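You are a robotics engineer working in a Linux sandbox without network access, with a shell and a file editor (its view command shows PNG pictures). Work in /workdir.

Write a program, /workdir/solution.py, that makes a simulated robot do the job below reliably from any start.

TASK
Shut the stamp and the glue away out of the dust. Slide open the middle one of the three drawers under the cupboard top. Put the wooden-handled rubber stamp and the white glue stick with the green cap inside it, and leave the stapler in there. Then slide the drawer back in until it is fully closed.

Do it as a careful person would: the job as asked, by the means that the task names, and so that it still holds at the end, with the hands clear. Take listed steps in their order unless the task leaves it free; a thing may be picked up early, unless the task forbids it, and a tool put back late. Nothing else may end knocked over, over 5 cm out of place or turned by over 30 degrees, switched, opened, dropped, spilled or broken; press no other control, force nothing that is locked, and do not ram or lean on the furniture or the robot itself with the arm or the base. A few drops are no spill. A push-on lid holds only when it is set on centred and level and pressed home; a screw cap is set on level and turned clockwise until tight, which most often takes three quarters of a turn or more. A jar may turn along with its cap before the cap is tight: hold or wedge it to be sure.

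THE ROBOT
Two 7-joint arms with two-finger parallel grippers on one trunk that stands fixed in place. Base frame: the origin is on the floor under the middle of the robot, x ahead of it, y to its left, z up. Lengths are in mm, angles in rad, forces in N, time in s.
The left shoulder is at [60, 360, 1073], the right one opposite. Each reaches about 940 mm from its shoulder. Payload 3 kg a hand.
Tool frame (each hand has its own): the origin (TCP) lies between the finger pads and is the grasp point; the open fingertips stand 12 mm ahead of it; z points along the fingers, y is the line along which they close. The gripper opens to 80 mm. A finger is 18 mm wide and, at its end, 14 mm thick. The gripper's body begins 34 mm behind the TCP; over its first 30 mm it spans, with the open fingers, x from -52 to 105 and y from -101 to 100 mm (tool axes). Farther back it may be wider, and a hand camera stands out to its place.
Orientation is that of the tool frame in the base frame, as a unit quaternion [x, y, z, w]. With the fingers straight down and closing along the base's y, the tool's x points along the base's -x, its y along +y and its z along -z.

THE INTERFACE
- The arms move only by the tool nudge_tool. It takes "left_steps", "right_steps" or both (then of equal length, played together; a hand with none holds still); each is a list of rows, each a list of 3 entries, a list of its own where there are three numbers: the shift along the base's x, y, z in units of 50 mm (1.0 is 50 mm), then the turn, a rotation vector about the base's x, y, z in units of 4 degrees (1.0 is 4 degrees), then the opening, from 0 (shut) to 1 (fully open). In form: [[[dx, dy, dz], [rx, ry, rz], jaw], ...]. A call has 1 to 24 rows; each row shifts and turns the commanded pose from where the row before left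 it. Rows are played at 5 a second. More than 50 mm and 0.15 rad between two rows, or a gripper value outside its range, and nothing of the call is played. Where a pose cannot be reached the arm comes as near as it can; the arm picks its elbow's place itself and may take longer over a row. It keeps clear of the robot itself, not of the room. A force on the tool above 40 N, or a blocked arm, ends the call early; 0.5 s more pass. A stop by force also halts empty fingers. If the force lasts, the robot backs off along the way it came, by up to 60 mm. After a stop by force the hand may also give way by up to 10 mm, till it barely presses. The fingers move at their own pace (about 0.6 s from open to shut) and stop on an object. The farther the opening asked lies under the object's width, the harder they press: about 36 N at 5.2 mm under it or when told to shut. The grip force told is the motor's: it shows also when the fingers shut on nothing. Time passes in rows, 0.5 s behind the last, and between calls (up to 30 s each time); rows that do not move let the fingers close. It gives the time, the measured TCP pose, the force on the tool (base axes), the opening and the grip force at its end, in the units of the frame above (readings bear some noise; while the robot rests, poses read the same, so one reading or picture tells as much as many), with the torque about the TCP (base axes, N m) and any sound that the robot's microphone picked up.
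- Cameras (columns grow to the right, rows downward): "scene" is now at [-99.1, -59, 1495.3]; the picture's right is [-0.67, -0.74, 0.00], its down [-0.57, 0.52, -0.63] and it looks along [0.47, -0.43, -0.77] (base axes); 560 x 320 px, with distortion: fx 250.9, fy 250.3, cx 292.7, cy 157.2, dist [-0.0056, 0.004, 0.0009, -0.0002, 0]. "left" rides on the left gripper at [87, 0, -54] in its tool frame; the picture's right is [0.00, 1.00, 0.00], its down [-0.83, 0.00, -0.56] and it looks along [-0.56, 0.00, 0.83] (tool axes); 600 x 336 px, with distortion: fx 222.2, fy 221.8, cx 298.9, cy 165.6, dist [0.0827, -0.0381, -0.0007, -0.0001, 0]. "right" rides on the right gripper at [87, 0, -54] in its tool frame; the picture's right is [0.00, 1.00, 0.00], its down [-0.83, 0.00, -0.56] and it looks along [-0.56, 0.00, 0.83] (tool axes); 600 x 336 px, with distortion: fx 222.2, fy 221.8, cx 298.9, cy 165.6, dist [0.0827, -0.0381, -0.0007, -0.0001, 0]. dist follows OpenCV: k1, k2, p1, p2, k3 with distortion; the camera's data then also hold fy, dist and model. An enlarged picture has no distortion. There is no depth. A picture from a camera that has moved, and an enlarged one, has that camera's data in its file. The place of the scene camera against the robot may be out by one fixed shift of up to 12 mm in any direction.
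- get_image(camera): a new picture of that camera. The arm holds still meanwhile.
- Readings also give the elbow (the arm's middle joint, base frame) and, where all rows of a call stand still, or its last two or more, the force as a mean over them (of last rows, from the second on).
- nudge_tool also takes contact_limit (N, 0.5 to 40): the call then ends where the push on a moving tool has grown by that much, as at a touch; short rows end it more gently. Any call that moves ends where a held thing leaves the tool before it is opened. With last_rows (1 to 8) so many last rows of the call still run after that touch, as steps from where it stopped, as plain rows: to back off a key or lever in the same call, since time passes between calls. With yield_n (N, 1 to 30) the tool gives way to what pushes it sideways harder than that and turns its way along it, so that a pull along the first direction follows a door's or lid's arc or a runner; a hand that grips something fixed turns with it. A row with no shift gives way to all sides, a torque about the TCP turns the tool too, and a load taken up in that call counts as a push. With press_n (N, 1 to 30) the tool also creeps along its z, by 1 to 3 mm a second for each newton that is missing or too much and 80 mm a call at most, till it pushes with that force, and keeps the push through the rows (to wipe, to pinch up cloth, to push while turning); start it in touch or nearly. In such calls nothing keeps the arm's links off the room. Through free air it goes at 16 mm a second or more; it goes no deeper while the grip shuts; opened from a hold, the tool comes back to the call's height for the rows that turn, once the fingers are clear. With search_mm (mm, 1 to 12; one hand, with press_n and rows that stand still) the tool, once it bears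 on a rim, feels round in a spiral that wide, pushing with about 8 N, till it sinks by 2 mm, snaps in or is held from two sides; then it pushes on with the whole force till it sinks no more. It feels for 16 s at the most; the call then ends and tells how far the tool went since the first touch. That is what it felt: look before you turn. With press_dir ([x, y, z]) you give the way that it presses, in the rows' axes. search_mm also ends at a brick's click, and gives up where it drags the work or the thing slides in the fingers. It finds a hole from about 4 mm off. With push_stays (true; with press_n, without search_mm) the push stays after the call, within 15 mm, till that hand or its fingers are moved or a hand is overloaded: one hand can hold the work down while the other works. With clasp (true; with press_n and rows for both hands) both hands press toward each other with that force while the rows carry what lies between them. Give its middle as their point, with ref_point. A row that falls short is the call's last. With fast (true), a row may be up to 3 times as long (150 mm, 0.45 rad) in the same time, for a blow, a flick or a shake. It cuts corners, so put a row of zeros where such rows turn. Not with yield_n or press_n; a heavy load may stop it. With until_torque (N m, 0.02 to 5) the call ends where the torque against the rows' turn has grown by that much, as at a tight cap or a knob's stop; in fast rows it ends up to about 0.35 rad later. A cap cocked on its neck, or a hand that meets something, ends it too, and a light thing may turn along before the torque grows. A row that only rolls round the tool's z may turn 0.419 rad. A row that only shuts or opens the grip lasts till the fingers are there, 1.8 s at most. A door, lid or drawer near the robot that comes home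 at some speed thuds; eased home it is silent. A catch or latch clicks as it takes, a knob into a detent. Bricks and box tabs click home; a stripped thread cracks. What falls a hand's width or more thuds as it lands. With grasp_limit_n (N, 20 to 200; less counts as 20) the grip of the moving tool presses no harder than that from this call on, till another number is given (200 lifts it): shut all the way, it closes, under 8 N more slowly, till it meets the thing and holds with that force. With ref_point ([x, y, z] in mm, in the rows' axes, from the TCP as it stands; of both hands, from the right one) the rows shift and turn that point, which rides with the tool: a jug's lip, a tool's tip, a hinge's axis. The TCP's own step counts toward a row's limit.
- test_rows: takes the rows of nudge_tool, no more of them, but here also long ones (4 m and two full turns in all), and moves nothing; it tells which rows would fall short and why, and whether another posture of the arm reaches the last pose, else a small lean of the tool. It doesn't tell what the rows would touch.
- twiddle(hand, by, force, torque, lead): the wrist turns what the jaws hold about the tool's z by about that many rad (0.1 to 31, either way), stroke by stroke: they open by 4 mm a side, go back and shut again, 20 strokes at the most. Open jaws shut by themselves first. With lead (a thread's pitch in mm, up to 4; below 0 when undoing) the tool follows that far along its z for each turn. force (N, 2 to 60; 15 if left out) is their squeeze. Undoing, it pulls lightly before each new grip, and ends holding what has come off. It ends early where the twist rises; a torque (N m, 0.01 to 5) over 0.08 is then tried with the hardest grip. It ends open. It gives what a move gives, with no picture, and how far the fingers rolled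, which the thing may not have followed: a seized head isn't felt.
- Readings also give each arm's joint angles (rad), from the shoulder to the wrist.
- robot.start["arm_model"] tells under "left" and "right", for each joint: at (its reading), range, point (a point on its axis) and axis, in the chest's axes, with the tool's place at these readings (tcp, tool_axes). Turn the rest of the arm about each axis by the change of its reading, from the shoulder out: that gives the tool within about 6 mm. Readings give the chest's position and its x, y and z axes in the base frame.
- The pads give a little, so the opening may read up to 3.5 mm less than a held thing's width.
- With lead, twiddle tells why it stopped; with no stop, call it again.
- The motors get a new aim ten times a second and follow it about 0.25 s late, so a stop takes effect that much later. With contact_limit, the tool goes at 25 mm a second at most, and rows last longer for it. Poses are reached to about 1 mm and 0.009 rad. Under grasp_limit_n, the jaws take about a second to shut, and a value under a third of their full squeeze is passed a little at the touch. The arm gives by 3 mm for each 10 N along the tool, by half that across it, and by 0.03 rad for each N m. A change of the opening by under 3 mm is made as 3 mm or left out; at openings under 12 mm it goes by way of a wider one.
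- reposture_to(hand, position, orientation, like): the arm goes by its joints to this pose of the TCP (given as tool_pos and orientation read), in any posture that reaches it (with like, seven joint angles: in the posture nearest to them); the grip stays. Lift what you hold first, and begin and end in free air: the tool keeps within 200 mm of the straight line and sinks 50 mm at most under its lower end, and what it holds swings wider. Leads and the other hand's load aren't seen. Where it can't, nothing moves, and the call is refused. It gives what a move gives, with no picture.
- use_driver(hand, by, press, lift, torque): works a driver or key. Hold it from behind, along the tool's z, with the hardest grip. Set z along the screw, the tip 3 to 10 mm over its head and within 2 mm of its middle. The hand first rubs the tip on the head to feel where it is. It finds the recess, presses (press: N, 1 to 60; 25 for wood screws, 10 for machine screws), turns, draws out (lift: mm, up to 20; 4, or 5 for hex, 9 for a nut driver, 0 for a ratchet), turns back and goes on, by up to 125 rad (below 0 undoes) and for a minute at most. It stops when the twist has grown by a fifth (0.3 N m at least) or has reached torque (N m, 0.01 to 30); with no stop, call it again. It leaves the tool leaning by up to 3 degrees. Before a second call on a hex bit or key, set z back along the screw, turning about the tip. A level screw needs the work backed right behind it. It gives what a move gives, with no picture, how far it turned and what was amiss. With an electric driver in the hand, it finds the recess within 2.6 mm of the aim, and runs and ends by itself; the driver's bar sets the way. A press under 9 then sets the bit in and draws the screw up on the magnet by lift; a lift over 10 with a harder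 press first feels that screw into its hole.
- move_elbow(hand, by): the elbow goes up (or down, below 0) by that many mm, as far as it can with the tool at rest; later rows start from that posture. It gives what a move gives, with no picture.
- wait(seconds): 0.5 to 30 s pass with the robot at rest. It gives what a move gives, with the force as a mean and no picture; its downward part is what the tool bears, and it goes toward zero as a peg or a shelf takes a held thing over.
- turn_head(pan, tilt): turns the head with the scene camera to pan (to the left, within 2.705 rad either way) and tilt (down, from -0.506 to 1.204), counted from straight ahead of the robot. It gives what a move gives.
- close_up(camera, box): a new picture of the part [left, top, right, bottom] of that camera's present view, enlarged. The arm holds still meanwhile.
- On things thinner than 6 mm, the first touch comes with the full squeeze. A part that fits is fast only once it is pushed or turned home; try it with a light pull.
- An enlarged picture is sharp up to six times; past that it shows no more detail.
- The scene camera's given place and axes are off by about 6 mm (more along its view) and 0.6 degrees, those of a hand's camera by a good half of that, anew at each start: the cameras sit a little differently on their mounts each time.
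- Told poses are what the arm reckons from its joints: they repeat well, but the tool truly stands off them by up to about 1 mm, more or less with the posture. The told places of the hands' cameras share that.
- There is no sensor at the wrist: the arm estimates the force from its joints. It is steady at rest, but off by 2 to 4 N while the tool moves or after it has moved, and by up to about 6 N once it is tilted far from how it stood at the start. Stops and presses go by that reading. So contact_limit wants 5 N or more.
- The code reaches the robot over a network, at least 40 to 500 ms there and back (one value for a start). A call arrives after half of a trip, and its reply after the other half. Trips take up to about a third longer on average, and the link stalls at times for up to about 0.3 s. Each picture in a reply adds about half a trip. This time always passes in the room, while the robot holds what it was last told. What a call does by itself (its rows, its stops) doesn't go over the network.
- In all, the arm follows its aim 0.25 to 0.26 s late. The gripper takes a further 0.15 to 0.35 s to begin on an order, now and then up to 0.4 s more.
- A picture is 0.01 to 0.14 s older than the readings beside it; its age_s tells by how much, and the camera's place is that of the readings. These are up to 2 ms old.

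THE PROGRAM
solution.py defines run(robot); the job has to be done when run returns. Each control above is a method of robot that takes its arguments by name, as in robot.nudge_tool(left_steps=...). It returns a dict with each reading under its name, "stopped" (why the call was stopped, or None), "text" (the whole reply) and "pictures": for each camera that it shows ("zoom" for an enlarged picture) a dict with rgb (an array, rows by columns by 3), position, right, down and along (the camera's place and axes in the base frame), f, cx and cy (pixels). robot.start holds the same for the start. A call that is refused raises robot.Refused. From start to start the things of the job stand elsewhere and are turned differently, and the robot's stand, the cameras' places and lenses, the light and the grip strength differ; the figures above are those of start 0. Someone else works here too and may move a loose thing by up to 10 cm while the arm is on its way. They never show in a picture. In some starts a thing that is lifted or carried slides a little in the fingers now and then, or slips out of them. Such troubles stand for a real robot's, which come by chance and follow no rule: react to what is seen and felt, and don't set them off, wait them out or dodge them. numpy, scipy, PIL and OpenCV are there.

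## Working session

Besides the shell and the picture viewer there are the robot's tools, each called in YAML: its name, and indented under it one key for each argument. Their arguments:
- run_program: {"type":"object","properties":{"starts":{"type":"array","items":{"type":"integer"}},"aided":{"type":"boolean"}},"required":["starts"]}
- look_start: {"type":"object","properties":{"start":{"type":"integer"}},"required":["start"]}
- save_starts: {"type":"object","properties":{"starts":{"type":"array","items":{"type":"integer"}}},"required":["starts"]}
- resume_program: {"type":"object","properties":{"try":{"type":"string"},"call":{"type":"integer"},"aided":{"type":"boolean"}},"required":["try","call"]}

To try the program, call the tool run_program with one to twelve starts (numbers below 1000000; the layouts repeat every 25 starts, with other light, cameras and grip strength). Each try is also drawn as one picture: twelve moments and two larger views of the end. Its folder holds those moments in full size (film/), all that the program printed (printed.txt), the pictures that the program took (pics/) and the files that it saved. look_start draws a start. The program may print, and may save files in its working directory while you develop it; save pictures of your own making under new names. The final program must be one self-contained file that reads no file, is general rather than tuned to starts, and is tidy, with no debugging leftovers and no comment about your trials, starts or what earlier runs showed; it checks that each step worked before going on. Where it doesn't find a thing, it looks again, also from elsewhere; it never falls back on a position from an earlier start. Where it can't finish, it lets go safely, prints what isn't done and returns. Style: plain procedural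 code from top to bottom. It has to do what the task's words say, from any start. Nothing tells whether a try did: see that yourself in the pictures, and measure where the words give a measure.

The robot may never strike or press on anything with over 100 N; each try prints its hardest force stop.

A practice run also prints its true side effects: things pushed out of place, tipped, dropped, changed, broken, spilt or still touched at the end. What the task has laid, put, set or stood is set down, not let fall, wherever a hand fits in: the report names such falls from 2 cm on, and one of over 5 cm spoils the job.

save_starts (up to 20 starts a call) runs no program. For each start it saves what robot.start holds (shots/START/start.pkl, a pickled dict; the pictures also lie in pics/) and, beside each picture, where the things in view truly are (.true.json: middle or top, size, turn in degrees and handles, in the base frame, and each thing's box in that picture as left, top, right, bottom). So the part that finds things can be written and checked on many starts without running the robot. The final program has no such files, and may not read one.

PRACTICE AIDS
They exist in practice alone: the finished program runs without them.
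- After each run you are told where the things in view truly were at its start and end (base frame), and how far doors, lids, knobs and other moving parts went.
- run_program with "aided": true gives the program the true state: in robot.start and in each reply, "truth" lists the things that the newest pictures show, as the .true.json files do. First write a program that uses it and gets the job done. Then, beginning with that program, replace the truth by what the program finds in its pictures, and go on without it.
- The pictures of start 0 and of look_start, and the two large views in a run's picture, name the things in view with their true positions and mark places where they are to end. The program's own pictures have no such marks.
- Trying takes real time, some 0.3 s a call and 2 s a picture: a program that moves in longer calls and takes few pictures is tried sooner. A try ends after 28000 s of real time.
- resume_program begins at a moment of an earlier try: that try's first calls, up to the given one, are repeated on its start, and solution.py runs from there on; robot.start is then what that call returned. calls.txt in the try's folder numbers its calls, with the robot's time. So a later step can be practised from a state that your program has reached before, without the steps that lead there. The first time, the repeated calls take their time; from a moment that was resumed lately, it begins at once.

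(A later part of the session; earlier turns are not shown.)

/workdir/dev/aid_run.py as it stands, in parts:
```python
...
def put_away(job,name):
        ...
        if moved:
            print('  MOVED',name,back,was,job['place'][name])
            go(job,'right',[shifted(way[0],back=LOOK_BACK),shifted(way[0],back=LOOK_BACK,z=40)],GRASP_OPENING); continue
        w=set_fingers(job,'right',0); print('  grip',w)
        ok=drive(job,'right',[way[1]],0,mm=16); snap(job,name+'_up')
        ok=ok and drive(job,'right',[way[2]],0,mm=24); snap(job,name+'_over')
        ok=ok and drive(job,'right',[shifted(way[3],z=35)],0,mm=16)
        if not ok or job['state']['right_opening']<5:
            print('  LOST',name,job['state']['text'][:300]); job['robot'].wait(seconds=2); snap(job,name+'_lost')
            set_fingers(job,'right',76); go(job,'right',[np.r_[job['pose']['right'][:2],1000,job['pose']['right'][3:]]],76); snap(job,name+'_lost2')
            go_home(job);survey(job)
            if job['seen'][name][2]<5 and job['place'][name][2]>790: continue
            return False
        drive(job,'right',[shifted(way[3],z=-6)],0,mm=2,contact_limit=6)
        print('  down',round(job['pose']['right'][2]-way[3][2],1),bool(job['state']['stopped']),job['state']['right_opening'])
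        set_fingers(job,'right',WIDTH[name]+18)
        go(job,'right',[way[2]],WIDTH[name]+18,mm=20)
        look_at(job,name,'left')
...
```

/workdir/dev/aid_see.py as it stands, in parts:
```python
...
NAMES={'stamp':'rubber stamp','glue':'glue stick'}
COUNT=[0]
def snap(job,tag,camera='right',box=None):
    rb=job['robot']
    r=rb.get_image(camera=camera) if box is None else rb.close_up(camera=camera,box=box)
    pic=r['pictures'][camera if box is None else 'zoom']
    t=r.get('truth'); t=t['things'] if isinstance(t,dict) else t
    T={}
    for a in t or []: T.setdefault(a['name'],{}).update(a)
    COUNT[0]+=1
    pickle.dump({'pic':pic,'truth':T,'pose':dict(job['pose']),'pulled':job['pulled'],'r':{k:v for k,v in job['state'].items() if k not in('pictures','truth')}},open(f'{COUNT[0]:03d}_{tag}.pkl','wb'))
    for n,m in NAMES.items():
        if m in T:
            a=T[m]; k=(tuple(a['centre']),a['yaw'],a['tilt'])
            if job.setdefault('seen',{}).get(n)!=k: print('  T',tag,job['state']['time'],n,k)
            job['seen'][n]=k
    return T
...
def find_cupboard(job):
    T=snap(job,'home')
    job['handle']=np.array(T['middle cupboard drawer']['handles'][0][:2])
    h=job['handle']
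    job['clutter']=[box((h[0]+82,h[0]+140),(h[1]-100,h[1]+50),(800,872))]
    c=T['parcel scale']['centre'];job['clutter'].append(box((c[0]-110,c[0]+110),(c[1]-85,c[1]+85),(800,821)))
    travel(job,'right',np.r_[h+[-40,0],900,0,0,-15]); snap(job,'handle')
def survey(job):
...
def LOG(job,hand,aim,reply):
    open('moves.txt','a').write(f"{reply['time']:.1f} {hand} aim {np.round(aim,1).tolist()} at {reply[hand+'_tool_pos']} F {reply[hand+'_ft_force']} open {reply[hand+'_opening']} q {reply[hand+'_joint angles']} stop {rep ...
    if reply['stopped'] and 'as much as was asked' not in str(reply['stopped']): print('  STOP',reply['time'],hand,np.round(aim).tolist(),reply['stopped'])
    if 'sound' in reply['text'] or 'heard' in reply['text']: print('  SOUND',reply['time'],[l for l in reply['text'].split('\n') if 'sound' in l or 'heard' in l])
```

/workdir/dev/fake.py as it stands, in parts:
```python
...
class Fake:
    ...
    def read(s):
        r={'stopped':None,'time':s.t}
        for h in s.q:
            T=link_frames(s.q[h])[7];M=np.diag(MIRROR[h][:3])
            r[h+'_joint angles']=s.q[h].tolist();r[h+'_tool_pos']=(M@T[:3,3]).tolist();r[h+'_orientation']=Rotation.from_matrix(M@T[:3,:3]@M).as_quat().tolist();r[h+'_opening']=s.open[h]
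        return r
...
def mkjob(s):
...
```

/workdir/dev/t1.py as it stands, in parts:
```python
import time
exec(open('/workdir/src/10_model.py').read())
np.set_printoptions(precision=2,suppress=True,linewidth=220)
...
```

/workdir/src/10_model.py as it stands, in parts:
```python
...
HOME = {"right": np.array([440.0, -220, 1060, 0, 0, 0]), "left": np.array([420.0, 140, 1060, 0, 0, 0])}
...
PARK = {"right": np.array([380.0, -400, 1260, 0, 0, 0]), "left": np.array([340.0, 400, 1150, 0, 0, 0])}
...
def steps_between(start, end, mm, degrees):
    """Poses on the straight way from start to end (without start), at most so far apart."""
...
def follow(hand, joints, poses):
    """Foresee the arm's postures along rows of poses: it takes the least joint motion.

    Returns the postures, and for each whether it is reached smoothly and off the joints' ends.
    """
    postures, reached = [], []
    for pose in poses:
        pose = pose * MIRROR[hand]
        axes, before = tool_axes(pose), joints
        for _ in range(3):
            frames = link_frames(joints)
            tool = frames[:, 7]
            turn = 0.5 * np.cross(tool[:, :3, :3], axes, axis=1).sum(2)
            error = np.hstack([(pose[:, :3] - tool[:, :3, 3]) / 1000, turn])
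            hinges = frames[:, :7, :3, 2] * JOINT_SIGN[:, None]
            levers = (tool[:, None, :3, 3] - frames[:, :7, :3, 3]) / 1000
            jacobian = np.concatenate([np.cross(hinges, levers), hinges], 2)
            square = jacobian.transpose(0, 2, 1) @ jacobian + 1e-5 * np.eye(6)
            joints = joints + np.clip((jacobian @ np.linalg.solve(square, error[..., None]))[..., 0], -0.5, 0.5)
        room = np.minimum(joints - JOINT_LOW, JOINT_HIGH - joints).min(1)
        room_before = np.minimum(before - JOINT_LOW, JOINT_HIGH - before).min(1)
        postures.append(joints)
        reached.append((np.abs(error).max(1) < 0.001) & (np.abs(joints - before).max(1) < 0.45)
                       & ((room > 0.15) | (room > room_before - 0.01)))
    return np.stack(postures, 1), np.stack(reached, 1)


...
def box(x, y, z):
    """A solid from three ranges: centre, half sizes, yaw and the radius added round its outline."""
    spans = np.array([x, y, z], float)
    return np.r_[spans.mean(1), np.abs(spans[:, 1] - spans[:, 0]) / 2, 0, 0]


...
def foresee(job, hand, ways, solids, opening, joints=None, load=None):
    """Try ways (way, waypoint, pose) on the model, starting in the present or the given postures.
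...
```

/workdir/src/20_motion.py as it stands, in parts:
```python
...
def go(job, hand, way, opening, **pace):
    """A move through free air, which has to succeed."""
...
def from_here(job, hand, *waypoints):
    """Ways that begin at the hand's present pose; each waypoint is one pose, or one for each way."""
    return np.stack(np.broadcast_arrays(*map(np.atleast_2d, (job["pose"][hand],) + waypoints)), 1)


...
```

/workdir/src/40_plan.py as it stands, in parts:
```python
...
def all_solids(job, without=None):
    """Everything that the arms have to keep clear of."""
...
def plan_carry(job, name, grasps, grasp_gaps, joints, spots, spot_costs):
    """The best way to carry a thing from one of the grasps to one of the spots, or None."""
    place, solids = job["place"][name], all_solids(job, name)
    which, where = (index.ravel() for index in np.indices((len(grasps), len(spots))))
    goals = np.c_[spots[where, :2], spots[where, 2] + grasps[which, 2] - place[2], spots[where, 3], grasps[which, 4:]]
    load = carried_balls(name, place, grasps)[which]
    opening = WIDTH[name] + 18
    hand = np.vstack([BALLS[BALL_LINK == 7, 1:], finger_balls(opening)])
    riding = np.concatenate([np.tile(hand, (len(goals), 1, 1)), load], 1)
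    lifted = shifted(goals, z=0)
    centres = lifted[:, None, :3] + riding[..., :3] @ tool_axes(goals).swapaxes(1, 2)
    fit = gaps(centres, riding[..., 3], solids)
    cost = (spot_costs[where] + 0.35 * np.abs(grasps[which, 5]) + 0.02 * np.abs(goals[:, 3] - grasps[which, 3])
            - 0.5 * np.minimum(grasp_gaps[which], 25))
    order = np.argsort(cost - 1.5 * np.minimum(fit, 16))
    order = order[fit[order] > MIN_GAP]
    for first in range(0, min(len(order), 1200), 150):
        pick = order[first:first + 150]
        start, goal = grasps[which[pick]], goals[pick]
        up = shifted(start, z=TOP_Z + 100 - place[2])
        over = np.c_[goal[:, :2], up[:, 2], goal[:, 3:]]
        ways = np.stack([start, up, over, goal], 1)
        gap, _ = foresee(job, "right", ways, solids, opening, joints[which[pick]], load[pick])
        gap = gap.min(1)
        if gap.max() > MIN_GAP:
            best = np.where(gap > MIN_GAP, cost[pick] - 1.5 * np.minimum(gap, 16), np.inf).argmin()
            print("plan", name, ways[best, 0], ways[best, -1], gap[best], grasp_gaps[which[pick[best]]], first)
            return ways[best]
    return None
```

```bash
cd /workdir; tail -9 runs/012_start2/moves.txt | cut -c1-250; tail -5 runs/012_start2/calls.txt | cut -c1-200; tail -12 runs/012_start3/moves.txt | cut -c1-250
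```

```text
81.8 right aim [491.0, -245.0, 920.0, 0.0, 0.0, -20.0] at [490.8, -244.8, 920.4] F [0.1, -2.7, -0.1] open 80.0 q [0.197, 0.108, 0.038, 2.313, 0.082, 1.061, 0.18] stop None 
84.1 right aim [440.0, -220.0, 1060.0, 0.0, 0.0, 0.0] at [439.7, -220.3, 1060.0] F [0.2, -0.5, -1.9] open 80.0 q [0.239, -0.426, 0.106, 2.538, 0.054, 1.03, 0.311] stop None 
89.9 right aim [865.1, -241.3, 969.6, 15.0, 0.0, 10.0] at [864.7, -241.6, 970.2] F [-1.5, -1.6, -1.3] open 76.0 q [0.117, 0.915, 0.047, 0.976, -0.021, 1.08, -0.108] stop None 
91.9 right aim [873.5, -239.0, 920.3, 15.0, 0.0, 10.0] at [873.6, -239.3, 920.8] F [-1.3, -1.0, -0.6] open 76.0 q [0.12, 1.016, 0.045, 0.92, -0.023, 1.033, -0.108] stop None 
93.7 right aim [881.0, -237.0, 876.0, 15.0, 0.0, 10.0] at [880.5, -237.2, 876.7] F [-0.3, -1.3, -0.8] open 76.0 q [0.124, 1.127, 0.044, 0.833, -0.024, 1.011, -0.108] stop None 
95.9 right aim [881.0, -237.0, 876.0, 15.0, 0.0, 10.0] at [880.4, -237.7, 876.5] F [-0.6, -1.3, -0.8] open 23.9 q [0.124, 1.124, 0.044, 0.836, -0.023, 1.009, -0.108] stop None 
97.7 right aim [881.0, -237.0, 976.0, 15.0, 0.0, 10.0] at [880.7, -237.7, 959.2] F [-1.7, -0.7, -0.6] open 0.0 q [0.124, 1.047, 0.045, 0.764, -0.023, 1.157, -0.108] stop stopped in row 6 (right hand): the held thing left the tool; the commanded pose 
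102.9 right aim [880.7, -237.7, 959.2, 14.8, -0.1, 10.0] at [880.7, -237.7, 959.3] F [-1.7, -0.7, -0.6] open 75.6 q [0.124, 1.049, 0.045, 0.763, -0.023, 1.159, -0.108] stop None 
104.1 right aim [880.7, -237.7, 1000.0, 14.8, -0.1, 10.0] at [880.4, -237.4, 1000.6] F [-1.8, -1.0, -1.0] open 75.6 q [0.127, 1.059, 0.045, 0.639, -0.023, 1.271, -0.108] stop None 
52 100.7 s wait
53 100.8 s get_image
54 102.9 s nudge_tool
55 104.1 s nudge_tool
56 104.2 s get_image
221.7 right aim [404.0, -158.6, 844.3, 90.0, -47.3, -30.0] at [403.4, -158.5, 842.4] F [-4.3, 2.7, -2.1] open 30.0 q [0.56, 0.194, 0.269, 2.635, -1.443, 1.005, 0.757] stop None 
223.8 right aim [365.5, -280.0, 716.0, 90.0, -65.0, -30.0] at [365.7, -280.4, 714.3] F [-3.6, 4.1, -1.4] open 30.0 q [0.674, 0.7, 0.093, 2.681, -1.89, 1.319, 1.566] stop None 
225.8 right aim [389.0, -295.0, 705.0, 90.0, -65.0, -30.0] at [388.7, -295.5, 703.8] F [-3.9, 3.5, -1.5] open 30.0 q [0.641, 0.735, 0.038, 2.642, -1.97, 1.302, 1.566] stop None 
228.0 right aim [389.0, -295.0, 705.0, 90.0, -65.0, -30.0] at [388.6, -295.4, 704.2] F [-3.2, 3.3, 0.9] open 9.8 q [0.642, 0.735, 0.038, 2.642, -1.97, 1.306, 1.562] stop None 
233.7 right aim [557.2, -295.0, 705.0, 90.0, -65.0, -30.0] at [555.9, -295.1, 703.8] F [-5.8, 2.0, 1.6] open 9.8 q [0.496, 0.785, -0.094, 2.292, -2.129, 1.101, 1.311] stop None 
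237.0 right aim [621.0, -295.0, 705.0, 90.0, -65.0, -30.0] at [619.9, -295.1, 703.8] F [-7.7, 1.2, 0.8] open 9.8 q [0.445, 0.843, -0.113, 2.115, -2.143, 1.019, 1.218] stop None 
242.5 right aim [635.1, -295.0, 705.0, 90.0, -65.0, -30.0] at [630.4, -295.2, 703.9] F [-4.9, 1.8, -0.9] open 9.8 q [0.436, 0.855, -0.115, 2.084, -2.143, 1.007, 1.203] stop stopped in row 23 (right hand): the force on the tool changed by as much as w
244.4 right aim [630.4, -295.2, 703.9, 90.6, -64.9, -30.6] at [630.4, -295.3, 704.0] F [-3.8, 2.3, -0.7] open 29.6 q [0.435, 0.855, -0.115, 2.086, -2.149, 1.009, 1.215] stop None 
245.8 right aim [606.9, -280.2, 714.9, 90.6, -64.9, -30.6] at [607.2, -280.2, 715.1] F [-4.2, 3.6, -1.6] open 29.6 q [0.468, 0.801, -0.096, 2.161, -2.114, 1.04, 1.218] stop None 
251.4 right aim [505.8, -191.6, 1033.8, 39.4, 0.0, -13.1] at [506.2, -191.4, 1033.9] F [-0.1, 0.9, 1.5] open 29.6 q [0.197, -0.045, 0.185, 2.185, -0.061, 1.223, -0.271] stop None 
253.7 right aim [440.0, -220.0, 1060.0, 0.0, 0.0, 0.0] at [440.5, -220.7, 1061.2] F [-1.0, 0.6, 1.0] open 29.6 q [0.143, -0.431, 0.197, 2.534, 0.096, 1.031, 0.278] stop None 
256.3 right aim [589.0, -295.0, 900.0, 0.0, 0.0, -15.0] at [588.9, -295.2, 901.9] F [-0.1, 1.0, 0.8] open 80.0 q [0.028, 0.321, 0.087, 2.065, 0.003, 1.018, 0.119] stop None 
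```

```bash
cd /workdir; cat > dev/t3.py <<'EOF'
exec(open('/workdir/dev/fake.py').read())
job=mkjob(2);job['pulled']=278
go(job,'left',[PARK['left']],80)
job['state']['right_joint angles']=[0.127, 1.059, 0.045, 0.639, -0.023, 1.271, -0.108]
job['pose']['right']=np.array([880.7, -237.7, 1000.0, 14.8, -0.1, 10.0])
gap,q=foresee(job,'right',from_here(job,'right',HOME['right']),all_solids(job),80);print(gap)
ways=from_here(job,'right',HOME['right'])
poses = [pose for i in range(ways.shape[1] - 1) for pose in steps_between(ways[:, i], ways[:, i + 1], 20, 7)]
p,r=follow('right',np.array([job['state']['right_joint angles']]),poses)
np.set_printoptions(precision=2)
for a,b,c in zip(poses,p[0],r[0]): print(np.round(a[0]),b,c)
EOF
python3 dev/t3.py
```

```text
[[-60. -60. -60. -60. -60. -60. -60. -60. -60. -60. -60. -60. -60. -60. -60. -60. -60. -60. -60. -60. -60. -60. -60.]]
[ 862. -237. 1003.   14.   -0.   10.] [ 0.12  0.89  0.05  0.93 -0.02  1.15 -0.09] False
[ 842. -236. 1005.   14.   -0.    9.] [ 0.13  0.79  0.04  1.1  -0.02  1.09 -0.07] True
[ 823. -235. 1008.   13.   -0.    9.] [ 0.13  0.7   0.04  1.24 -0.02  1.05 -0.05] True
[ 804. -235. 1010.   12.   -0.    8.] [ 0.13  0.63  0.04  1.35 -0.02  1.02 -0.04] True
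[ 785. -234. 1013.   12.   -0.    8.] [ 0.14  0.56  0.04  1.45 -0.02  0.99 -0.02] True
[ 766. -233. 1016.   11.   -0.    7.] [ 0.14  0.5   0.04  1.54 -0.02  0.97  0.  ] True
[ 747. -232. 1018.   10.   -0.    7.] [ 0.15  0.44  0.04  1.63 -0.02  0.95  0.02] True
[ 727. -232. 1021.   10.   -0.    7.] [ 0.16  0.38  0.04  1.71 -0.02  0.94  0.04] True
[ 708. -231. 1023.    9.   -0.    6.] [ 0.16  0.33  0.04  1.78 -0.02  0.93  0.05] True
[ 689. -230. 1026.    8.   -0.    6.] [ 0.17  0.27  0.04  1.85 -0.02  0.92  0.07] True
[ 670. -229. 1029.    8.   -0.    5.] [ 0.17  0.22  0.04  1.92 -0.02  0.91  0.09] True
[ 651. -228. 1031.    7.   -0.    5.] [ 0.18  0.17  0.05  1.98 -0.02  0.91  0.11] True
[ 632. -228. 1034.    6.   -0.    4.] [ 0.18  0.11  0.05  2.04 -0.02  0.91  0.13] True
[ 612. -227. 1037.    6.   -0.    4.] [ 0.19  0.06  0.05  2.1  -0.02  0.91  0.15] True
[ 593. -226. 1039.    5.   -0.    3.] [ 0.19  0.01  0.06  2.16 -0.01  0.91  0.17] True
[ 574. -225. 1042.    5.   -0.    3.] [ 0.2  -0.04  0.06  2.21 -0.01  0.92  0.19] True
[ 555. -225. 1044.    4.   -0.    3.] [ 0.2  -0.09  0.07  2.26 -0.    0.93  0.2 ] True
[ 536. -224. 1047.    3.   -0.    2.] [ 0.21 -0.15  0.07  2.31  0.    0.94  0.22] True
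[ 517. -223. 1050.    3.   -0.    2.] [ 0.21 -0.2   0.08  2.36  0.01  0.95  0.24] True
[ 497. -222. 1052.    2.   -0.    1.] [ 0.22 -0.26  0.09  2.41  0.02  0.97  0.26] True
[ 478. -222. 1055.    1.   -0.    1.] [ 0.22 -0.31  0.09  2.45  0.03  0.98  0.27] True
[ 459. -221. 1057.    1.   -0.    0.] [ 0.23 -0.37  0.1   2.5   0.04  1.    0.29] True
[ 440. -220. 1060.    0.    0.    0.] [ 0.24 -0.42  0.11  2.54  0.05  1.03  0.31] True
```

```bash
cd /workdir; python3 - <<'EOF'
s=open('/workdir/dev/aid_see.py').read()
s=s.replace("""    c=T['parcel scale']['centre'];job['clutter'].append(box((c[0]-110,c[0]+110),(c[1]-85,c[1]+85),(800,821)))
""","")
s=s.replace("""    COUNT[0]+=1
""","""    COUNT[0]+=1
    if 'parcel scale' in T and len(job['clutter'])==1: c=T['parcel scale']['centre'];job['clutter'].append(box((c[0]-110,c[0]+110),(c[1]-85,c[1]+85),(800,821)))
""")
s=s.replace("if job.setdefault('seen',{}).get(n)!=k: print('  T',tag,job['state']['time'],n,k)","if job.setdefault('seen',{}).get(n)!=k and not any(w in tag for w in ('home','_up','_over','shut')): print('  T',tag,job['state']['time'],n,k)")
s=s.replace("""{reply.get('sound','')}\\n")""","""{[(a['centre'],a['yaw'],a['tilt']) for a in reply.get('truth',[]) if a['name'] in NAMES.values()]}\\n")""")
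open('/workdir/dev/aid_see.py','w').write(s)
s=open('/workdir/dev/aid_run.py').read()
s=s.replace("job['state']['text'][:300]","job['pose']['right'].round()")
s=s.replace("go(job,'right',[np.r_[job['pose']['right'][:2],1000,job['pose']['right'][3:]]],76)","go(job,'right',[np.r_[job['pose']['right'][:2],way[1,2],job['pose']['right'][3:]]],76)")
open('/workdir/dev/aid_run.py','w').write(s)
s=open('/workdir/src/10_model.py').read()
s=s.replace("for _ in range(3):","for _ in range(4):").replace("max(1) < 0.001)","max(1) < 0.0015)")
open('/workdir/src/10_model.py','w').write(s)
s=open('/workdir/src/40_plan.py').read()
s=s.replace("""print("plan", name, ways[best, 0], ways[best, -1], gap[best], grasp_gaps[which[pick[best]]], first)""","""print("plan", name, ways[best, 0].round().tolist(), ways[best, -1, [0, 1, 3]].round().tolist(), int(gap[best]), int(grasp_gaps[which[pick[best]]]))""")
open('/workdir/src/40_plan.py','w').write(s)
EOF
cat src/10_model.py src/20_motion.py src/40_plan.py dev/aid_see.py dev/aid_run.py > solution.py; python3 -c "import solution"; python3 dev/t3.py | head -2
```

```text
[[60. 60. 60. 60. 60. 60. 60. 60. 60. 60. 60. 60. 60. 60. 60. 60. 60. 60. 60. 60. 60. 60. 60.]]
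[ 862. -237. 1003.   14.   -0.   10.] [ 0.12  0.89  0.05  0.93 -0.02  1.15 -0.09] True
```

run_program:
  starts: [2,4,5,6,7,8,9,10,11,12]
  aided: true

```text
start 2: the program crashed; ended at 8 s after 6 calls; force stops 0; side effects: none; picture: runs/013_start2/film.png
truly, at the start (base frame, mm): middle cupboard drawer middle [761.0, -245.0, 685.0], slid to 0.0 (shut 0.0, open 290.0); rubber stamp middle [930.0, -108.0, 839.0], turned -148.0 degrees; glue stick middle [881.0, -237.0, 848.0], turned -34.0 degrees; parcel scale middle [707.0, -20.0, 809.0], turned -90.0 degrees; parcel scale tare button middle [621.0, -75.0, 819.0], slid to -0.0 (shut 0.0, open 2.0); tape dispenser middle [690.0, -270.0, 836.0], turned -90.0 degrees; owl pouch middle [777.0, 286.0, 759.0], its own corners [[664.0, 368.0, 762.0], [659.0, 222.0, 766.0], [699.0, 197.0, 761.0], [964.0, 281.0, 762.0]], 98% lying open; ink pad middle [950.0, 30.0, 807.0], turned -90.0 degrees; left cupboard drawer middle [759.0, -12.0, 685.0], slid to 0.0 (shut 0.0, open 290.0)
truly, at the end (base frame, mm): middle cupboard drawer middle [761.0, -245.0, 685.0], slid to 0.0 (shut 0.0, open 290.0); rubber stamp middle [930.0, -108.0, 839.0], turned -148.0 degrees; glue stick middle [881.0, -237.0, 848.0], turned -34.0 degrees; tape dispenser middle [690.0, -270.0, 836.0], turned -90.0 degrees; parcel scale tare button middle [621.0, -75.0, 819.0], slid to -0.0 (shut 0.0, open 2.0); parcel scale middle [707.0, -20.0, 809.0], turned -90.0 degrees; right cupboard drawer middle [758.0, -479.0, 685.0], slid to 0.0 (shut 0.0, open 290.0); left cupboard drawer middle [759.0, -12.0, 685.0], slid to 0.0 (shut 0.0, open 290.0); desk lamp middle [831.0, -500.0, 1028.0], turned -90.0 degrees
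truly, parts that move: middle cupboard drawer slides from 0 (shut) to 290 (open) mm: 0 at the start, 0 to 0 on the way, 0 at the end; parcel scale tare button slides from 0 (shut) to 2 (open) mm: -0 at the start, -0 to -0 on the way, -0 at the end; left cupboard drawer slides from 0 (shut) to 290 (open) mm: 0 at the start, 0 to 0 on the way, 0 at the end; right cupboard drawer slides from 0 (shut) to 290 (open) mm: 0 at the start, 0 to 0 on the way, 0 at the end
Traceback (most recent call last):
  File "solution.py", line 596, in run
    find_cupboard(job);survey(job)
    ~~~~~~~~~~~~~^^^^^
  File "solution.py", line 532, in find_cupboard
    travel(job,'right',np.r_[h+[-40,0],900,0,0,-15]); snap(job,'handle')
                                                      ~~~~^^^^^^^^^^^^^^
  File "solution.py", line 516, in snap
    if 'parcel scale' in T and len(job['clutter'])==1: c=T['parcel scale']['centre'];job['clutter'].append(box((c[0]-110,c[0]+110),(c[1]-85,c[1]+85),(800,821)))
                                                                                                           ~~~^^^^^^^^^^^^^^^^^^^^^^^^^^^^^^^^^^^^^^^^^^^^^^^^^
TypeError: 'NoneType' object is not callable

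start 4: the program crashed; ended at 8 s after 6 calls; force stops 0; side effects: none; picture: runs/013_start4/film.png
truly, at the start (base frame, mm): middle cupboard drawer middle [711.0, -195.0, 685.0], slid to 0.0 (shut 0.0, open 290.0); rubber stamp middle [703.0, -46.0, 839.0], turned -134.0 degrees; glue stick middle [775.0, -23.0, 848.0], turned 41.0 degrees; parcel scale tare button middle [604.0, 54.0, 819.0], slid to -0.0 (shut 0.0, open 2.0); tape dispenser middle [640.0, -220.0, 836.0], turned -90.0 degrees; parcel scale middle [690.0, 109.0, 809.0], turned -90.0 degrees
truly, at the end (base frame, mm): middle cupboard drawer middle [711.0, -195.0, 685.0], slid to 0.0 (shut 0.0, open 290.0); rubber stamp middle [703.0, -46.0, 839.0], turned -134.0 degrees; glue stick middle [775.0, -23.0, 848.0], turned 41.0 degrees; tape dispenser middle [640.0, -220.0, 836.0], turned -90.0 degrees; parcel scale tare button middle [604.0, 54.0, 819.0], slid to -0.0 (shut 0.0, open 2.0); parcel scale middle [690.0, 109.0, 809.0], turned -90.0 degrees; left cupboard drawer middle [709.0, 39.0, 685.0], slid to 0.0 (shut 0.0, open 290.0); right cupboard drawer middle [709.0, -429.0, 685.0], slid to 0.0 (shut 0.0, open 290.0); desk lamp middle [781.0, -450.0, 1028.0], turned -90.0 degrees
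truly, parts that move: middle cupboard drawer slides from 0 (shut) to 290 (open) mm: 0 at the start, 0 to 0 on the way, 0 at the end; parcel scale tare button slides from 0 (shut) to 2 (open) mm: -0 at the start, -0 to -0 on the way, -0 at the end; left cupboard drawer slides from 0 (shut) to 290 (open) mm: 0 at the start, 0 to 0 on the way, 0 at the end; right cupboard drawer slides from 0 (shut) to 290 (open) mm: 0 at the start, 0 to 0 on the way, 0 at the end
Traceback (most recent call last):
  File "solution.py", line 596, in run
    find_cupboard(job);survey(job)
    ~~~~~~~~~~~~~^^^^^
  File "solution.py", line 532, in find_cupboard
    travel(job,'right',np.r_[h+[-40,0],900,0,0,-15]); snap(job,'handle')
                                                      ~~~~^^^^^^^^^^^^^^
  File "solution.py", line 516, in snap
    if 'parcel scale' in T and len(job['clutter'])==1: c=T['parcel scale']['centre'];job['clutter'].append(box((c[0]-110,c[0]+110),(c[1]-85,c[1]+85),(800,821)))
                                                                                                           ~~~^^^^^^^^^^^^^^^^^^^^^^^^^^^^^^^^^^^^^^^^^^^^^^^^^
TypeError: 'NoneType' object is not callable

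start 5: the program crashed; ended at 11 s after 6 calls; force stops 0; side effects: none; picture: runs/013_start5/film.png
truly, at the start (base frame, mm): middle cupboard drawer middle [711.0, -195.0, 685.0], slid to 0.0 (shut 0.0, open 290.0); rubber stamp middle [749.0, -270.0, 839.0], turned -131.0 degrees; glue stick middle [854.0, -295.0, 848.0], turned -102.0 degrees; parcel scale tare button middle [645.0, -25.0, 819.0], slid to -0.0 (shut 0.0, open 2.0); parcel scale middle [731.0, 30.0, 809.0], turned -90.0 degrees; tape dispenser middle [640.0, -220.0, 836.0], turned -90.0 degrees; left cupboard drawer middle [709.0, 39.0, 685.0], slid to 0.0 (shut 0.0, open 290.0); ink pad middle [900.0, 80.0, 807.0], turned -90.0 degrees; desk lamp middle [781.0, -450.0, 1028.0], turned -90.0 degrees; right cupboard drawer middle [709.0, -429.0, 685.0], slid to 0.0 (shut 0.0, open 290.0); desk lamp plug middle [992.0, -200.0, 980.0], turned -90.0 degrees; desk lamp switch middle [853.0, -497.0, 822.0], slid to -0.0 (shut 0.0, open 2.0)
truly, at the end (base frame, mm): middle cupboard drawer middle [711.0, -195.0, 685.0], slid to 0.0 (shut 0.0, open 290.0); rubber stamp middle [749.0, -270.0, 839.0], turned -131.0 degrees; glue stick middle [854.0, -295.0, 848.0], turned -102.0 degrees; tape dispenser middle [640.0, -220.0, 836.0], turned -90.0 degrees; parcel scale tare button middle [645.0, -25.0, 819.0], slid to -0.0 (shut 0.0, open 2.0); parcel scale middle [731.0, 30.0, 809.0], turned -90.0 degrees; left cupboard drawer middle [709.0, 39.0, 685.0], slid to 0.0 (shut 0.0, open 290.0); right cupboard drawer middle [709.0, -429.0, 685.0], slid to 0.0 (shut 0.0, open 290.0); desk lamp middle [781.0, -450.0, 1028.0], turned -90.0 degrees
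truly, parts that move: middle cupboard drawer slides from 0 (shut) to 290 (open) mm: 0 at the start, 0 to 0 on the way, 0 at the end; parcel scale tare button slides from 0 (shut) to 2 (open) mm: -0 at the start, -0 to -0 on the way, -0 at the end; left cupboard drawer slides from 0 (shut) to 290 (open) mm: 0 at the start, 0 to 0 on the way, 0 at the end; right cupboard drawer slides from 0 (shut) to 290 (open) mm: 0 at the start, 0 to 0 on the way, 0 at the end; desk lamp switch slides from 0 (shut) to 2 (open) mm: -0 at the start, -0 to -0 on the way, -0 at the end
Traceback (most recent call last):
  File "solution.py", line 596, in run
    find_cupboard(job);survey(job)
    ~~~~~~~~~~~~~^^^^^
  File "solution.py", line 532, in find_cupboard
    travel(job,'right',np.r_[h+[-40,0],900,0,0,-15]); snap(job,'handle')
                                                      ~~~~^^^^^^^^^^^^^^
  File "solution.py", line 516, in snap
    if 'parcel scale' in T and len(job['clutter'])==1: c=T['parcel scale']['centre'];job['clutter'].append(box((c[0]-110,c[0]+110),(c[1]-85,c[1]+85),(800,821)))
                                                                                                           ~~~^^^^^^^^^^^^^^^^^^^^^^^^^^^^^^^^^^^^^^^^^^^^^^^^^
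TypeError: 'NoneType' object is not callable

start 6: the program crashed; ended at 9 s after 6 calls; force stops 0; side effects: none; picture: runs/013_start6/film.png
truly, at the start (base frame, mm): middle cupboard drawer middle [711.0, -145.0, 685.0], slid to 0.0 (shut 0.0, open 290.0); rubber stamp middle [731.0, -192.0, 839.0], turned -98.0 degrees; glue stick middle [630.0, 36.0, 848.0], turned -140.0 degrees; parcel scale tare button middle [604.0, 97.0, 819.0], slid to -0.0 (shut 0.0, open 2.0); parcel scale middle [690.0, 152.0, 809.0], turned -90.0 degrees; tape dispenser middle [640.0, -170.0, 836.0], turned -90.0 degrees; left cupboard drawer middle [709.0, 89.0, 685.0], slid to 0.0 (shut 0.0, open 290.0); desk lamp middle [781.0, -400.0, 1028.0], turned -90.0 degrees; ink pad middle [900.0, 130.0, 807.0], turned -90.0 degrees; owl pouch middle [727.0, 386.0, 759.0], its own corners [[614.0, 468.0, 762.0], [609.0, 322.0, 766.0], [649.0, 297.0, 761.0], [914.0, 381.0, 762.0]], 98% lying open
truly, at the end (base frame, mm): middle cupboard drawer middle [711.0, -145.0, 685.0], slid to 0.0 (shut 0.0, open 290.0); rubber stamp middle [731.0, -192.0, 839.0], turned -98.0 degrees; glue stick middle [630.0, 36.0, 848.0], turned -140.0 degrees; tape dispenser middle [640.0, -170.0, 836.0], turned -90.0 degrees; parcel scale tare button middle [604.0, 97.0, 819.0], slid to -0.0 (shut 0.0, open 2.0); parcel scale middle [690.0, 152.0, 809.0], turned -90.0 degrees; right cupboard drawer middle [709.0, -379.0, 685.0], slid to 0.0 (shut 0.0, open 290.0); left cupboard drawer middle [709.0, 89.0, 685.0], slid to 0.0 (shut 0.0, open 290.0); desk lamp middle [781.0, -400.0, 1028.0], turned -90.0 degrees
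truly, parts that move: middle cupboard drawer slides from 0 (shut) to 290 (open) mm: 0 at the start, 0 to 0 on the way, 0 at the end; parcel scale tare button slides from 0 (shut) to 2 (open) mm: -0 at the start, -0 to -0 on the way, -0 at the end; left cupboard drawer slides from 0 (shut) to 290 (open) mm: 0 at the start, 0 to 0 on the way, 0 at the end; right cupboard drawer slides from 0 (shut) to 290 (open) mm: 0 at the start, 0 to 0 on the way, 0 at the end
Traceback (most recent call last):
  File "solution.py", line 596, in run
    find_cupboard(job);survey(job)
    ~~~~~~~~~~~~~^^^^^
  File "solution.py", line 532, in find_cupboard
    travel(job,'right',np.r_[h+[-40,0],900,0,0,-15]); snap(job,'handle')
                                                      ~~~~^^^^^^^^^^^^^^
  File "solution.py", line 516, in snap
    if 'parcel scale' in T and len(job['clutter'])==1: c=T['parcel scale']['centre'];job['clutter'].append(box((c[0]-110,c[0]+110),(c[1]-85,c[1]+85),(800,821)))
                                                                                                           ~~~^^^^^^^^^^^^^^^^^^^^^^^^^^^^^^^^^^^^^^^^^^^^^^^^^
TypeError: 'NoneType' object is not callable

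start 7: the program crashed; ended at 9 s after 6 calls; force stops 0; side effects: none; picture: runs/013_start7/film.png
truly, at the start (base frame, mm): middle cupboard drawer middle [761.0, -145.0, 685.0], slid to 0.0 (shut 0.0, open 290.0); rubber stamp middle [823.0, -128.0, 839.0], turned -168.0 degrees; glue stick middle [894.0, -108.0, 848.0], turned -149.0 degrees; parcel scale tare button middle [620.0, 25.0, 819.0], slid to -0.0 (shut 0.0, open 2.0); parcel scale middle [706.0, 80.0, 809.0], turned -90.0 degrees; tape dispenser middle [690.0, -170.0, 836.0], turned -90.0 degrees; left cupboard drawer middle [759.0, 88.0, 685.0], slid to 0.0 (shut 0.0, open 290.0); ink pad middle [950.0, 130.0, 807.0], turned -90.0 degrees; owl pouch middle [777.0, 386.0, 759.0], its own corners [[664.0, 468.0, 762.0], [659.0, 322.0, 766.0], [699.0, 297.0, 761.0], [964.0, 381.0, 762.0]], 98% lying open; desk lamp middle [831.0, -400.0, 1028.0], turned -90.0 degrees
truly, at the end (base frame, mm): middle cupboard drawer middle [761.0, -145.0, 685.0], slid to 0.0 (shut 0.0, open 290.0); rubber stamp middle [823.0, -128.0, 839.0], turned -168.0 degrees; glue stick middle [894.0, -108.0, 848.0], turned -149.0 degrees; tape dispenser middle [690.0, -170.0, 836.0], turned -90.0 degrees; parcel scale tare button middle [620.0, 25.0, 819.0], slid to -0.0 (shut 0.0, open 2.0); parcel scale middle [706.0, 80.0, 809.0], turned -90.0 degrees; left cupboard drawer middle [759.0, 88.0, 685.0], slid to 0.0 (shut 0.0, open 290.0); right cupboard drawer middle [758.0, -379.0, 685.0], slid to 0.0 (shut 0.0, open 290.0); desk lamp middle [831.0, -400.0, 1028.0], turned -90.0 degrees
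truly, parts that move: middle cupboard drawer slides from 0 (shut) to 290 (open) mm: 0 at the start, 0 to 0 on the way, 0 at the end; parcel scale tare button slides from 0 (shut) to 2 (open) mm: -0 at the start, -0 to -0 on the way, -0 at the end; left cupboard drawer slides from 0 (shut) to 290 (open) mm: 0 at the start, 0 to 0 on the way, 0 at the end; right cupboard drawer slides from 0 (shut) to 290 (open) mm: 0 at the start, 0 to 0 on the way, 0 at the end
Traceback (most recent call last):
  File "solution.py", line 596, in run
    find_cupboard(job);survey(job)
    ~~~~~~~~~~~~~^^^^^
  File "solution.py", line 532, in find_cupboard
    travel(job,'right',np.r_[h+[-40,0],900,0,0,-15]); snap(job,'handle')
                                                      ~~~~^^^^^^^^^^^^^^
  File "solution.py", line 516, in snap
    if 'parcel scale' in T and len(job['clutter'])==1: c=T['parcel scale']['centre'];job['clutter'].append(box((c[0]-110,c[0]+110),(c[1]-85,c[1]+85),(800,821)))
                                                                                                           ~~~^^^^^^^^^^^^^^^^^^^^^^^^^^^^^^^^^^^^^^^^^^^^^^^^^
TypeError: 'NoneType' object is not callable

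start 8: the program crashed; ended at 9 s after 6 calls; force stops 0; side effects: none; picture: runs/013_start8/film.png
truly, at the start (base frame, mm): middle cupboard drawer middle [711.0, -145.0, 685.0], slid to 0.0 (shut 0.0, open 290.0); rubber stamp middle [737.0, -93.0, 839.0], turned -39.0 degrees; glue stick middle [838.0, -144.0, 848.0], turned -140.0 degrees; parcel scale tare button middle [643.0, 25.0, 819.0], slid to -0.0 (shut 0.0, open 2.0); tape dispenser middle [640.0, -170.0, 836.0], turned -90.0 degrees; parcel scale middle [729.0, 80.0, 809.0], turned -90.0 degrees
truly, at the end (base frame, mm): middle cupboard drawer middle [711.0, -145.0, 685.0], slid to 0.0 (shut 0.0, open 290.0); rubber stamp middle [737.0, -93.0, 839.0], turned -39.0 degrees; glue stick middle [838.0, -144.0, 848.0], turned -140.0 degrees; tape dispenser middle [640.0, -170.0, 836.0], turned -90.0 degrees; parcel scale tare button middle [643.0, 25.0, 819.0], slid to -0.0 (shut 0.0, open 2.0); parcel scale middle [729.0, 80.0, 809.0], turned -90.0 degrees; right cupboard drawer middle [709.0, -379.0, 685.0], slid to 0.0 (shut 0.0, open 290.0); left cupboard drawer middle [709.0, 89.0, 685.0], slid to 0.0 (shut 0.0, open 290.0); desk lamp middle [781.0, -400.0, 1028.0], turned -90.0 degrees
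truly, parts that move: middle cupboard drawer slides from 0 (shut) to 290 (open) mm: 0 at the start, 0 to 0 on the way, 0 at the end; parcel scale tare button slides from 0 (shut) to 2 (open) mm: -0 at the start, -0 to -0 on the way, -0 at the end; right cupboard drawer slides from 0 (shut) to 290 (open) mm: 0 at the start, 0 to 0 on the way, 0 at the end; left cupboard drawer slides from 0 (shut) to 290 (open) mm: 0 at the start, 0 to 0 on the way, 0 at the end
Traceback (most recent call last):
  File "solution.py", line 596, in run
    find_cupboard(job);survey(job)
    ~~~~~~~~~~~~~^^^^^
  File "solution.py", line 532, in find_cupboard
    travel(job,'right',np.r_[h+[-40,0],900,0,0,-15]); snap(job,'handle')
                                                      ~~~~^^^^^^^^^^^^^^
  File "solution.py", line 516, in snap
    if 'parcel scale' in T and len(job['clutter'])==1: c=T['parcel scale']['centre'];job['clutter'].append(box((c[0]-110,c[0]+110),(c[1]-85,c[1]+85),(800,821)))
                                                                                                           ~~~^^^^^^^^^^^^^^^^^^^^^^^^^^^^^^^^^^^^^^^^^^^^^^^^^
TypeError: 'NoneType' object is not callable

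start 9: the program crashed; ended at 10 s after 6 calls; force stops 0; side effects: none; picture: runs/013_start9/film.png
truly, at the start (base frame, mm): middle cupboard drawer middle [711.0, -195.0, 685.0], slid to 0.0 (shut 0.0, open 290.0); rubber stamp middle [585.0, -27.0, 839.0], turned -125.0 degrees; glue stick middle [825.0, -84.0, 848.0], turned -40.0 degrees; parcel scale tare button middle [604.0, 52.0, 819.0], slid to -0.0 (shut 0.0, open 2.0); parcel scale middle [690.0, 107.0, 809.0], turned -90.0 degrees; tape dispenser middle [640.0, -220.0, 836.0], turned -90.0 degrees; desk lamp middle [781.0, -450.0, 1028.0], turned -90.0 degrees; left cupboard drawer middle [709.0, 38.0, 685.0], slid to 0.0 (shut 0.0, open 290.0); desk lamp switch middle [853.0, -497.0, 822.0], slid to -0.0 (shut 0.0, open 2.0); right cupboard drawer middle [708.0, -429.0, 685.0], slid to 0.0 (shut 0.0, open 290.0)
truly, at the end (base frame, mm): middle cupboard drawer middle [711.0, -195.0, 685.0], slid to 0.0 (shut 0.0, open 290.0); rubber stamp middle [585.0, -27.0, 839.0], turned -125.0 degrees; glue stick middle [825.0, -84.0, 848.0], turned -40.0 degrees; tape dispenser middle [640.0, -220.0, 836.0], turned -90.0 degrees; parcel scale tare button middle [604.0, 52.0, 819.0], slid to -0.0 (shut 0.0, open 2.0); parcel scale middle [690.0, 107.0, 809.0], turned -90.0 degrees; right cupboard drawer middle [708.0, -429.0, 685.0], slid to 0.0 (shut 0.0, open 290.0); left cupboard drawer middle [709.0, 38.0, 685.0], slid to 0.0 (shut 0.0, open 290.0); desk lamp middle [781.0, -450.0, 1028.0], turned -90.0 degrees
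truly, parts that move: middle cupboard drawer slides from 0 (shut) to 290 (open) mm: 0 at the start, 0 to 0 on the way, 0 at the end; parcel scale tare button slides from 0 (shut) to 2 (open) mm: -0 at the start, -0 to -0 on the way, -0 at the end; left cupboard drawer slides from 0 (shut) to 290 (open) mm: 0 at the start, 0 to 0 on the way, 0 at the end; desk lamp switch slides from 0 (shut) to 2 (open) mm: -0 at the start, -0 to -0 on the way, -0 at the end; right cupboard drawer slides from 0 (shut) to 290 (open) mm: 0 at the start, 0 to 0 on the way, 0 at the end
Traceback (most recent call last):
  File "solution.py", line 596, in run
    find_cupboard(job);survey(job)
    ~~~~~~~~~~~~~^^^^^
  File "solution.py", line 532, in find_cupboard
    travel(job,'right',np.r_[h+[-40,0],900,0,0,-15]); snap(job,'handle')
                                                      ~~~~^^^^^^^^^^^^^^
  File "solution.py", line 516, in snap
    if 'parcel scale' in T and len(job['clutter'])==1: c=T['parcel scale']['centre'];job['clutter'].append(box((c[0]-110,c[0]+110),(c[1]-85,c[1]+85),(800,821)))
                                                                                                           ~~~^^^^^^^^^^^^^^^^^^^^^^^^^^^^^^^^^^^^^^^^^^^^^^^^^
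TypeError: 'NoneType' object is not callable

start 10: the program crashed; ended at 10 s after 6 calls; force stops 0; side effects: none; picture: runs/013_start10/film.png
truly, at the start (base frame, mm): middle cupboard drawer middle [761.0, -245.0, 685.0], slid to 0.0 (shut 0.0, open 290.0); rubber stamp middle [861.0, -271.0, 839.0], turned -28.0 degrees; glue stick middle [925.0, -215.0, 848.0], turned -81.0 degrees; parcel scale tare button middle [654.0, -114.0, 819.0], slid to -0.0 (shut 0.0, open 2.0); parcel scale middle [740.0, -59.0, 809.0], turned -90.0 degrees; tape dispenser middle [690.0, -270.0, 836.0], turned -90.0 degrees; left cupboard drawer middle [759.0, -11.0, 685.0], slid to 0.0 (shut 0.0, open 290.0); ink pad middle [950.0, 30.0, 807.0], turned -90.0 degrees
truly, at the end (base frame, mm): middle cupboard drawer middle [761.0, -245.0, 685.0], slid to 0.0 (shut 0.0, open 290.0); rubber stamp middle [861.0, -271.0, 839.0], turned -28.0 degrees; glue stick middle [925.0, -215.0, 848.0], turned -81.0 degrees; tape dispenser middle [690.0, -270.0, 836.0], turned -90.0 degrees; parcel scale tare button middle [654.0, -114.0, 819.0], slid to -0.0 (shut 0.0, open 2.0); parcel scale middle [740.0, -59.0, 809.0], turned -90.0 degrees; right cupboard drawer middle [759.0, -479.0, 685.0], slid to 0.0 (shut 0.0, open 290.0); left cupboard drawer middle [759.0, -11.0, 685.0], slid to 0.0 (shut 0.0, open 290.0); desk lamp middle [831.0, -500.0, 1028.0], turned -90.0 degrees
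truly, parts that move: middle cupboard drawer slides from 0 (shut) to 290 (open) mm: 0 at the start, 0 to 0 on the way, 0 at the end; parcel scale tare button slides from 0 (shut) to 2 (open) mm: -0 at the start, -0 to -0 on the way, -0 at the end; left cupboard drawer slides from 0 (shut) to 290 (open) mm: 0 at the start, 0 to 0 on the way, 0 at the end; right cupboard drawer slides from 0 (shut) to 290 (open) mm: 0 at the start, 0 to 0 on the way, 0 at the end
Traceback (most recent call last):
  File "solution.py", line 596, in run
    find_cupboard(job);survey(job)
    ~~~~~~~~~~~~~^^^^^
  File "solution.py", line 532, in find_cupboard
    travel(job,'right',np.r_[h+[-40,0],900,0,0,-15]); snap(job,'handle')
                                                      ~~~~^^^^^^^^^^^^^^
  File "solution.py", line 516, in snap
    if 'parcel scale' in T and len(job['clutter'])==1: c=T['parcel scale']['centre'];job['clutter'].append(box((c[0]-110,c[0]+110),(c[1]-85,c[1]+85),(800,821)))
                                                                                                           ~~~^^^^^^^^^^^^^^^^^^^^^^^^^^^^^^^^^^^^^^^^^^^^^^^^^
TypeError: 'NoneType' object is not callable

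start 11: the program crashed; ended at 8 s after 6 calls; force stops 0; side effects: none; picture: runs/013_start11/film.png
truly, at the start (base frame, mm): middle cupboard drawer middle [711.0, -195.0, 685.0], slid to 0.0 (shut 0.0, open 290.0); rubber stamp middle [806.0, -167.0, 839.0], turned 80.0 degrees; glue stick middle [777.0, -282.0, 848.0], turned -53.0 degrees; parcel scale tare button middle [650.0, -25.0, 819.0], slid to -0.0 (shut 0.0, open 2.0); parcel scale middle [736.0, 30.0, 809.0], turned -90.0 degrees; tape dispenser middle [640.0, -220.0, 836.0], turned -90.0 degrees; left cupboard drawer middle [709.0, 39.0, 685.0], slid to 0.0 (shut 0.0, open 290.0); desk lamp middle [781.0, -450.0, 1028.0], turned -90.0 degrees
truly, at the end (base frame, mm): middle cupboard drawer middle [711.0, -195.0, 685.0], slid to 0.0 (shut 0.0, open 290.0); glue stick middle [777.0, -282.0, 848.0], turned -53.0 degrees; tape dispenser middle [640.0, -220.0, 836.0], turned -90.0 degrees; parcel scale tare button middle [650.0, -25.0, 819.0], slid to -0.0 (shut 0.0, open 2.0); parcel scale middle [736.0, 30.0, 809.0], turned -90.0 degrees; left cupboard drawer middle [709.0, 39.0, 685.0], slid to 0.0 (shut 0.0, open 290.0); right cupboard drawer middle [709.0, -429.0, 685.0], slid to 0.0 (shut 0.0, open 290.0); desk lamp middle [781.0, -450.0, 1028.0], turned -90.0 degrees
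truly, parts that move: middle cupboard drawer slides from 0 (shut) to 290 (open) mm: 0 at the start, 0 to 0 on the way, 0 at the end; parcel scale tare button slides from 0 (shut) to 2 (open) mm: -0 at the start, -0 to -0 on the way, -0 at the end; left cupboard drawer slides from 0 (shut) to 290 (open) mm: 0 at the start, 0 to 0 on the way, 0 at the end; right cupboard drawer slides from 0 (shut) to 290 (open) mm: 0 at the start, 0 to 0 on the way, 0 at the end
Traceback (most recent call last):
  File "solution.py", line 596, in run
    find_cupboard(job);survey(job)
    ~~~~~~~~~~~~~^^^^^
  File "solution.py", line 532, in find_cupboard
    travel(job,'right',np.r_[h+[-40,0],900,0,0,-15]); snap(job,'handle')
                                                      ~~~~^^^^^^^^^^^^^^
  File "solution.py", line 516, in snap
    if 'parcel scale' in T and len(job['clutter'])==1: c=T['parcel scale']['centre'];job['clutter'].append(box((c[0]-110,c[0]+110),(c[1]-85,c[1]+85),(800,821)))
                                                                                                           ~~~^^^^^^^^^^^^^^^^^^^^^^^^^^^^^^^^^^^^^^^^^^^^^^^^^
TypeError: 'NoneType' object is not callable

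start 12: the program crashed; ended at 9 s after 6 calls; force stops 0; side effects: none; picture: runs/013_start12/film.png
truly, at the start (base frame, mm): middle cupboard drawer middle [711.0, -295.0, 685.0], slid to 0.0 (shut 0.0, open 290.0); rubber stamp middle [936.0, -251.0, 839.0], turned 68.0 degrees; glue stick middle [719.0, -262.0, 848.0], turned 68.0 degrees; parcel scale tare button middle [552.0, -125.0, 819.0], slid to -0.0 (shut 0.0, open 2.0); parcel scale middle [638.0, -70.0, 809.0], turned -90.0 degrees; tape dispenser middle [640.0, -320.0, 836.0], turned -90.0 degrees; left cupboard drawer middle [709.0, -61.0, 685.0], slid to 0.0 (shut 0.0, open 290.0)
truly, at the end (base frame, mm): middle cupboard drawer middle [711.0, -295.0, 685.0], slid to 0.0 (shut 0.0, open 290.0); rubber stamp middle [936.0, -251.0, 839.0], turned 68.0 degrees; glue stick middle [719.0, -262.0, 848.0], turned 68.0 degrees; tape dispenser middle [640.0, -320.0, 836.0], turned -90.0 degrees; parcel scale tare button middle [552.0, -125.0, 819.0], slid to -0.0 (shut 0.0, open 2.0); parcel scale middle [638.0, -70.0, 809.0], turned -90.0 degrees; right cupboard drawer middle [709.0, -529.0, 685.0], slid to 0.0 (shut 0.0, open 290.0); left cupboard drawer middle [709.0, -61.0, 685.0], slid to 0.0 (shut 0.0, open 290.0); desk lamp middle [781.0, -550.0, 1028.0], turned -90.0 degrees
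truly, parts that move: middle cupboard drawer slides from 0 (shut) to 290 (open) mm: 0 at the start, 0 to 0 on the way, 0 at the end; parcel scale tare button slides from 0 (shut) to 2 (open) mm: -0 at the start, -0 to -0 on the way, -0 at the end; left cupboard drawer slides from 0 (shut) to 290 (open) mm: 0 at the start, 0 to 0 on the way, 0 at the end; right cupboard drawer slides from 0 (shut) to 290 (open) mm: 0 at the start, 0 to 0 on the way, 0 at the end
Traceback (most recent call last):
  File "solution.py", line 596, in run
    find_cupboard(job);survey(job)
    ~~~~~~~~~~~~~^^^^^
  File "solution.py", line 532, in find_cupboard
    travel(job,'right',np.r_[h+[-40,0],900,0,0,-15]); snap(job,'handle')
                                                      ~~~~^^^^^^^^^^^^^^
  File "solution.py", line 516, in snap
    if 'parcel scale' in T and len(job['clutter'])==1: c=T['parcel scale']['centre'];job['clutter'].append(box((c[0]-110,c[0]+110),(c[1]-85,c[1]+85),(800,821)))
                                                                                                           ~~~^^^^^^^^^^^^^^^^^^^^^^^^^^^^^^^^^^^^^^^^^^^^^^^^^
TypeError: 'NoneType' object is not callable
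```

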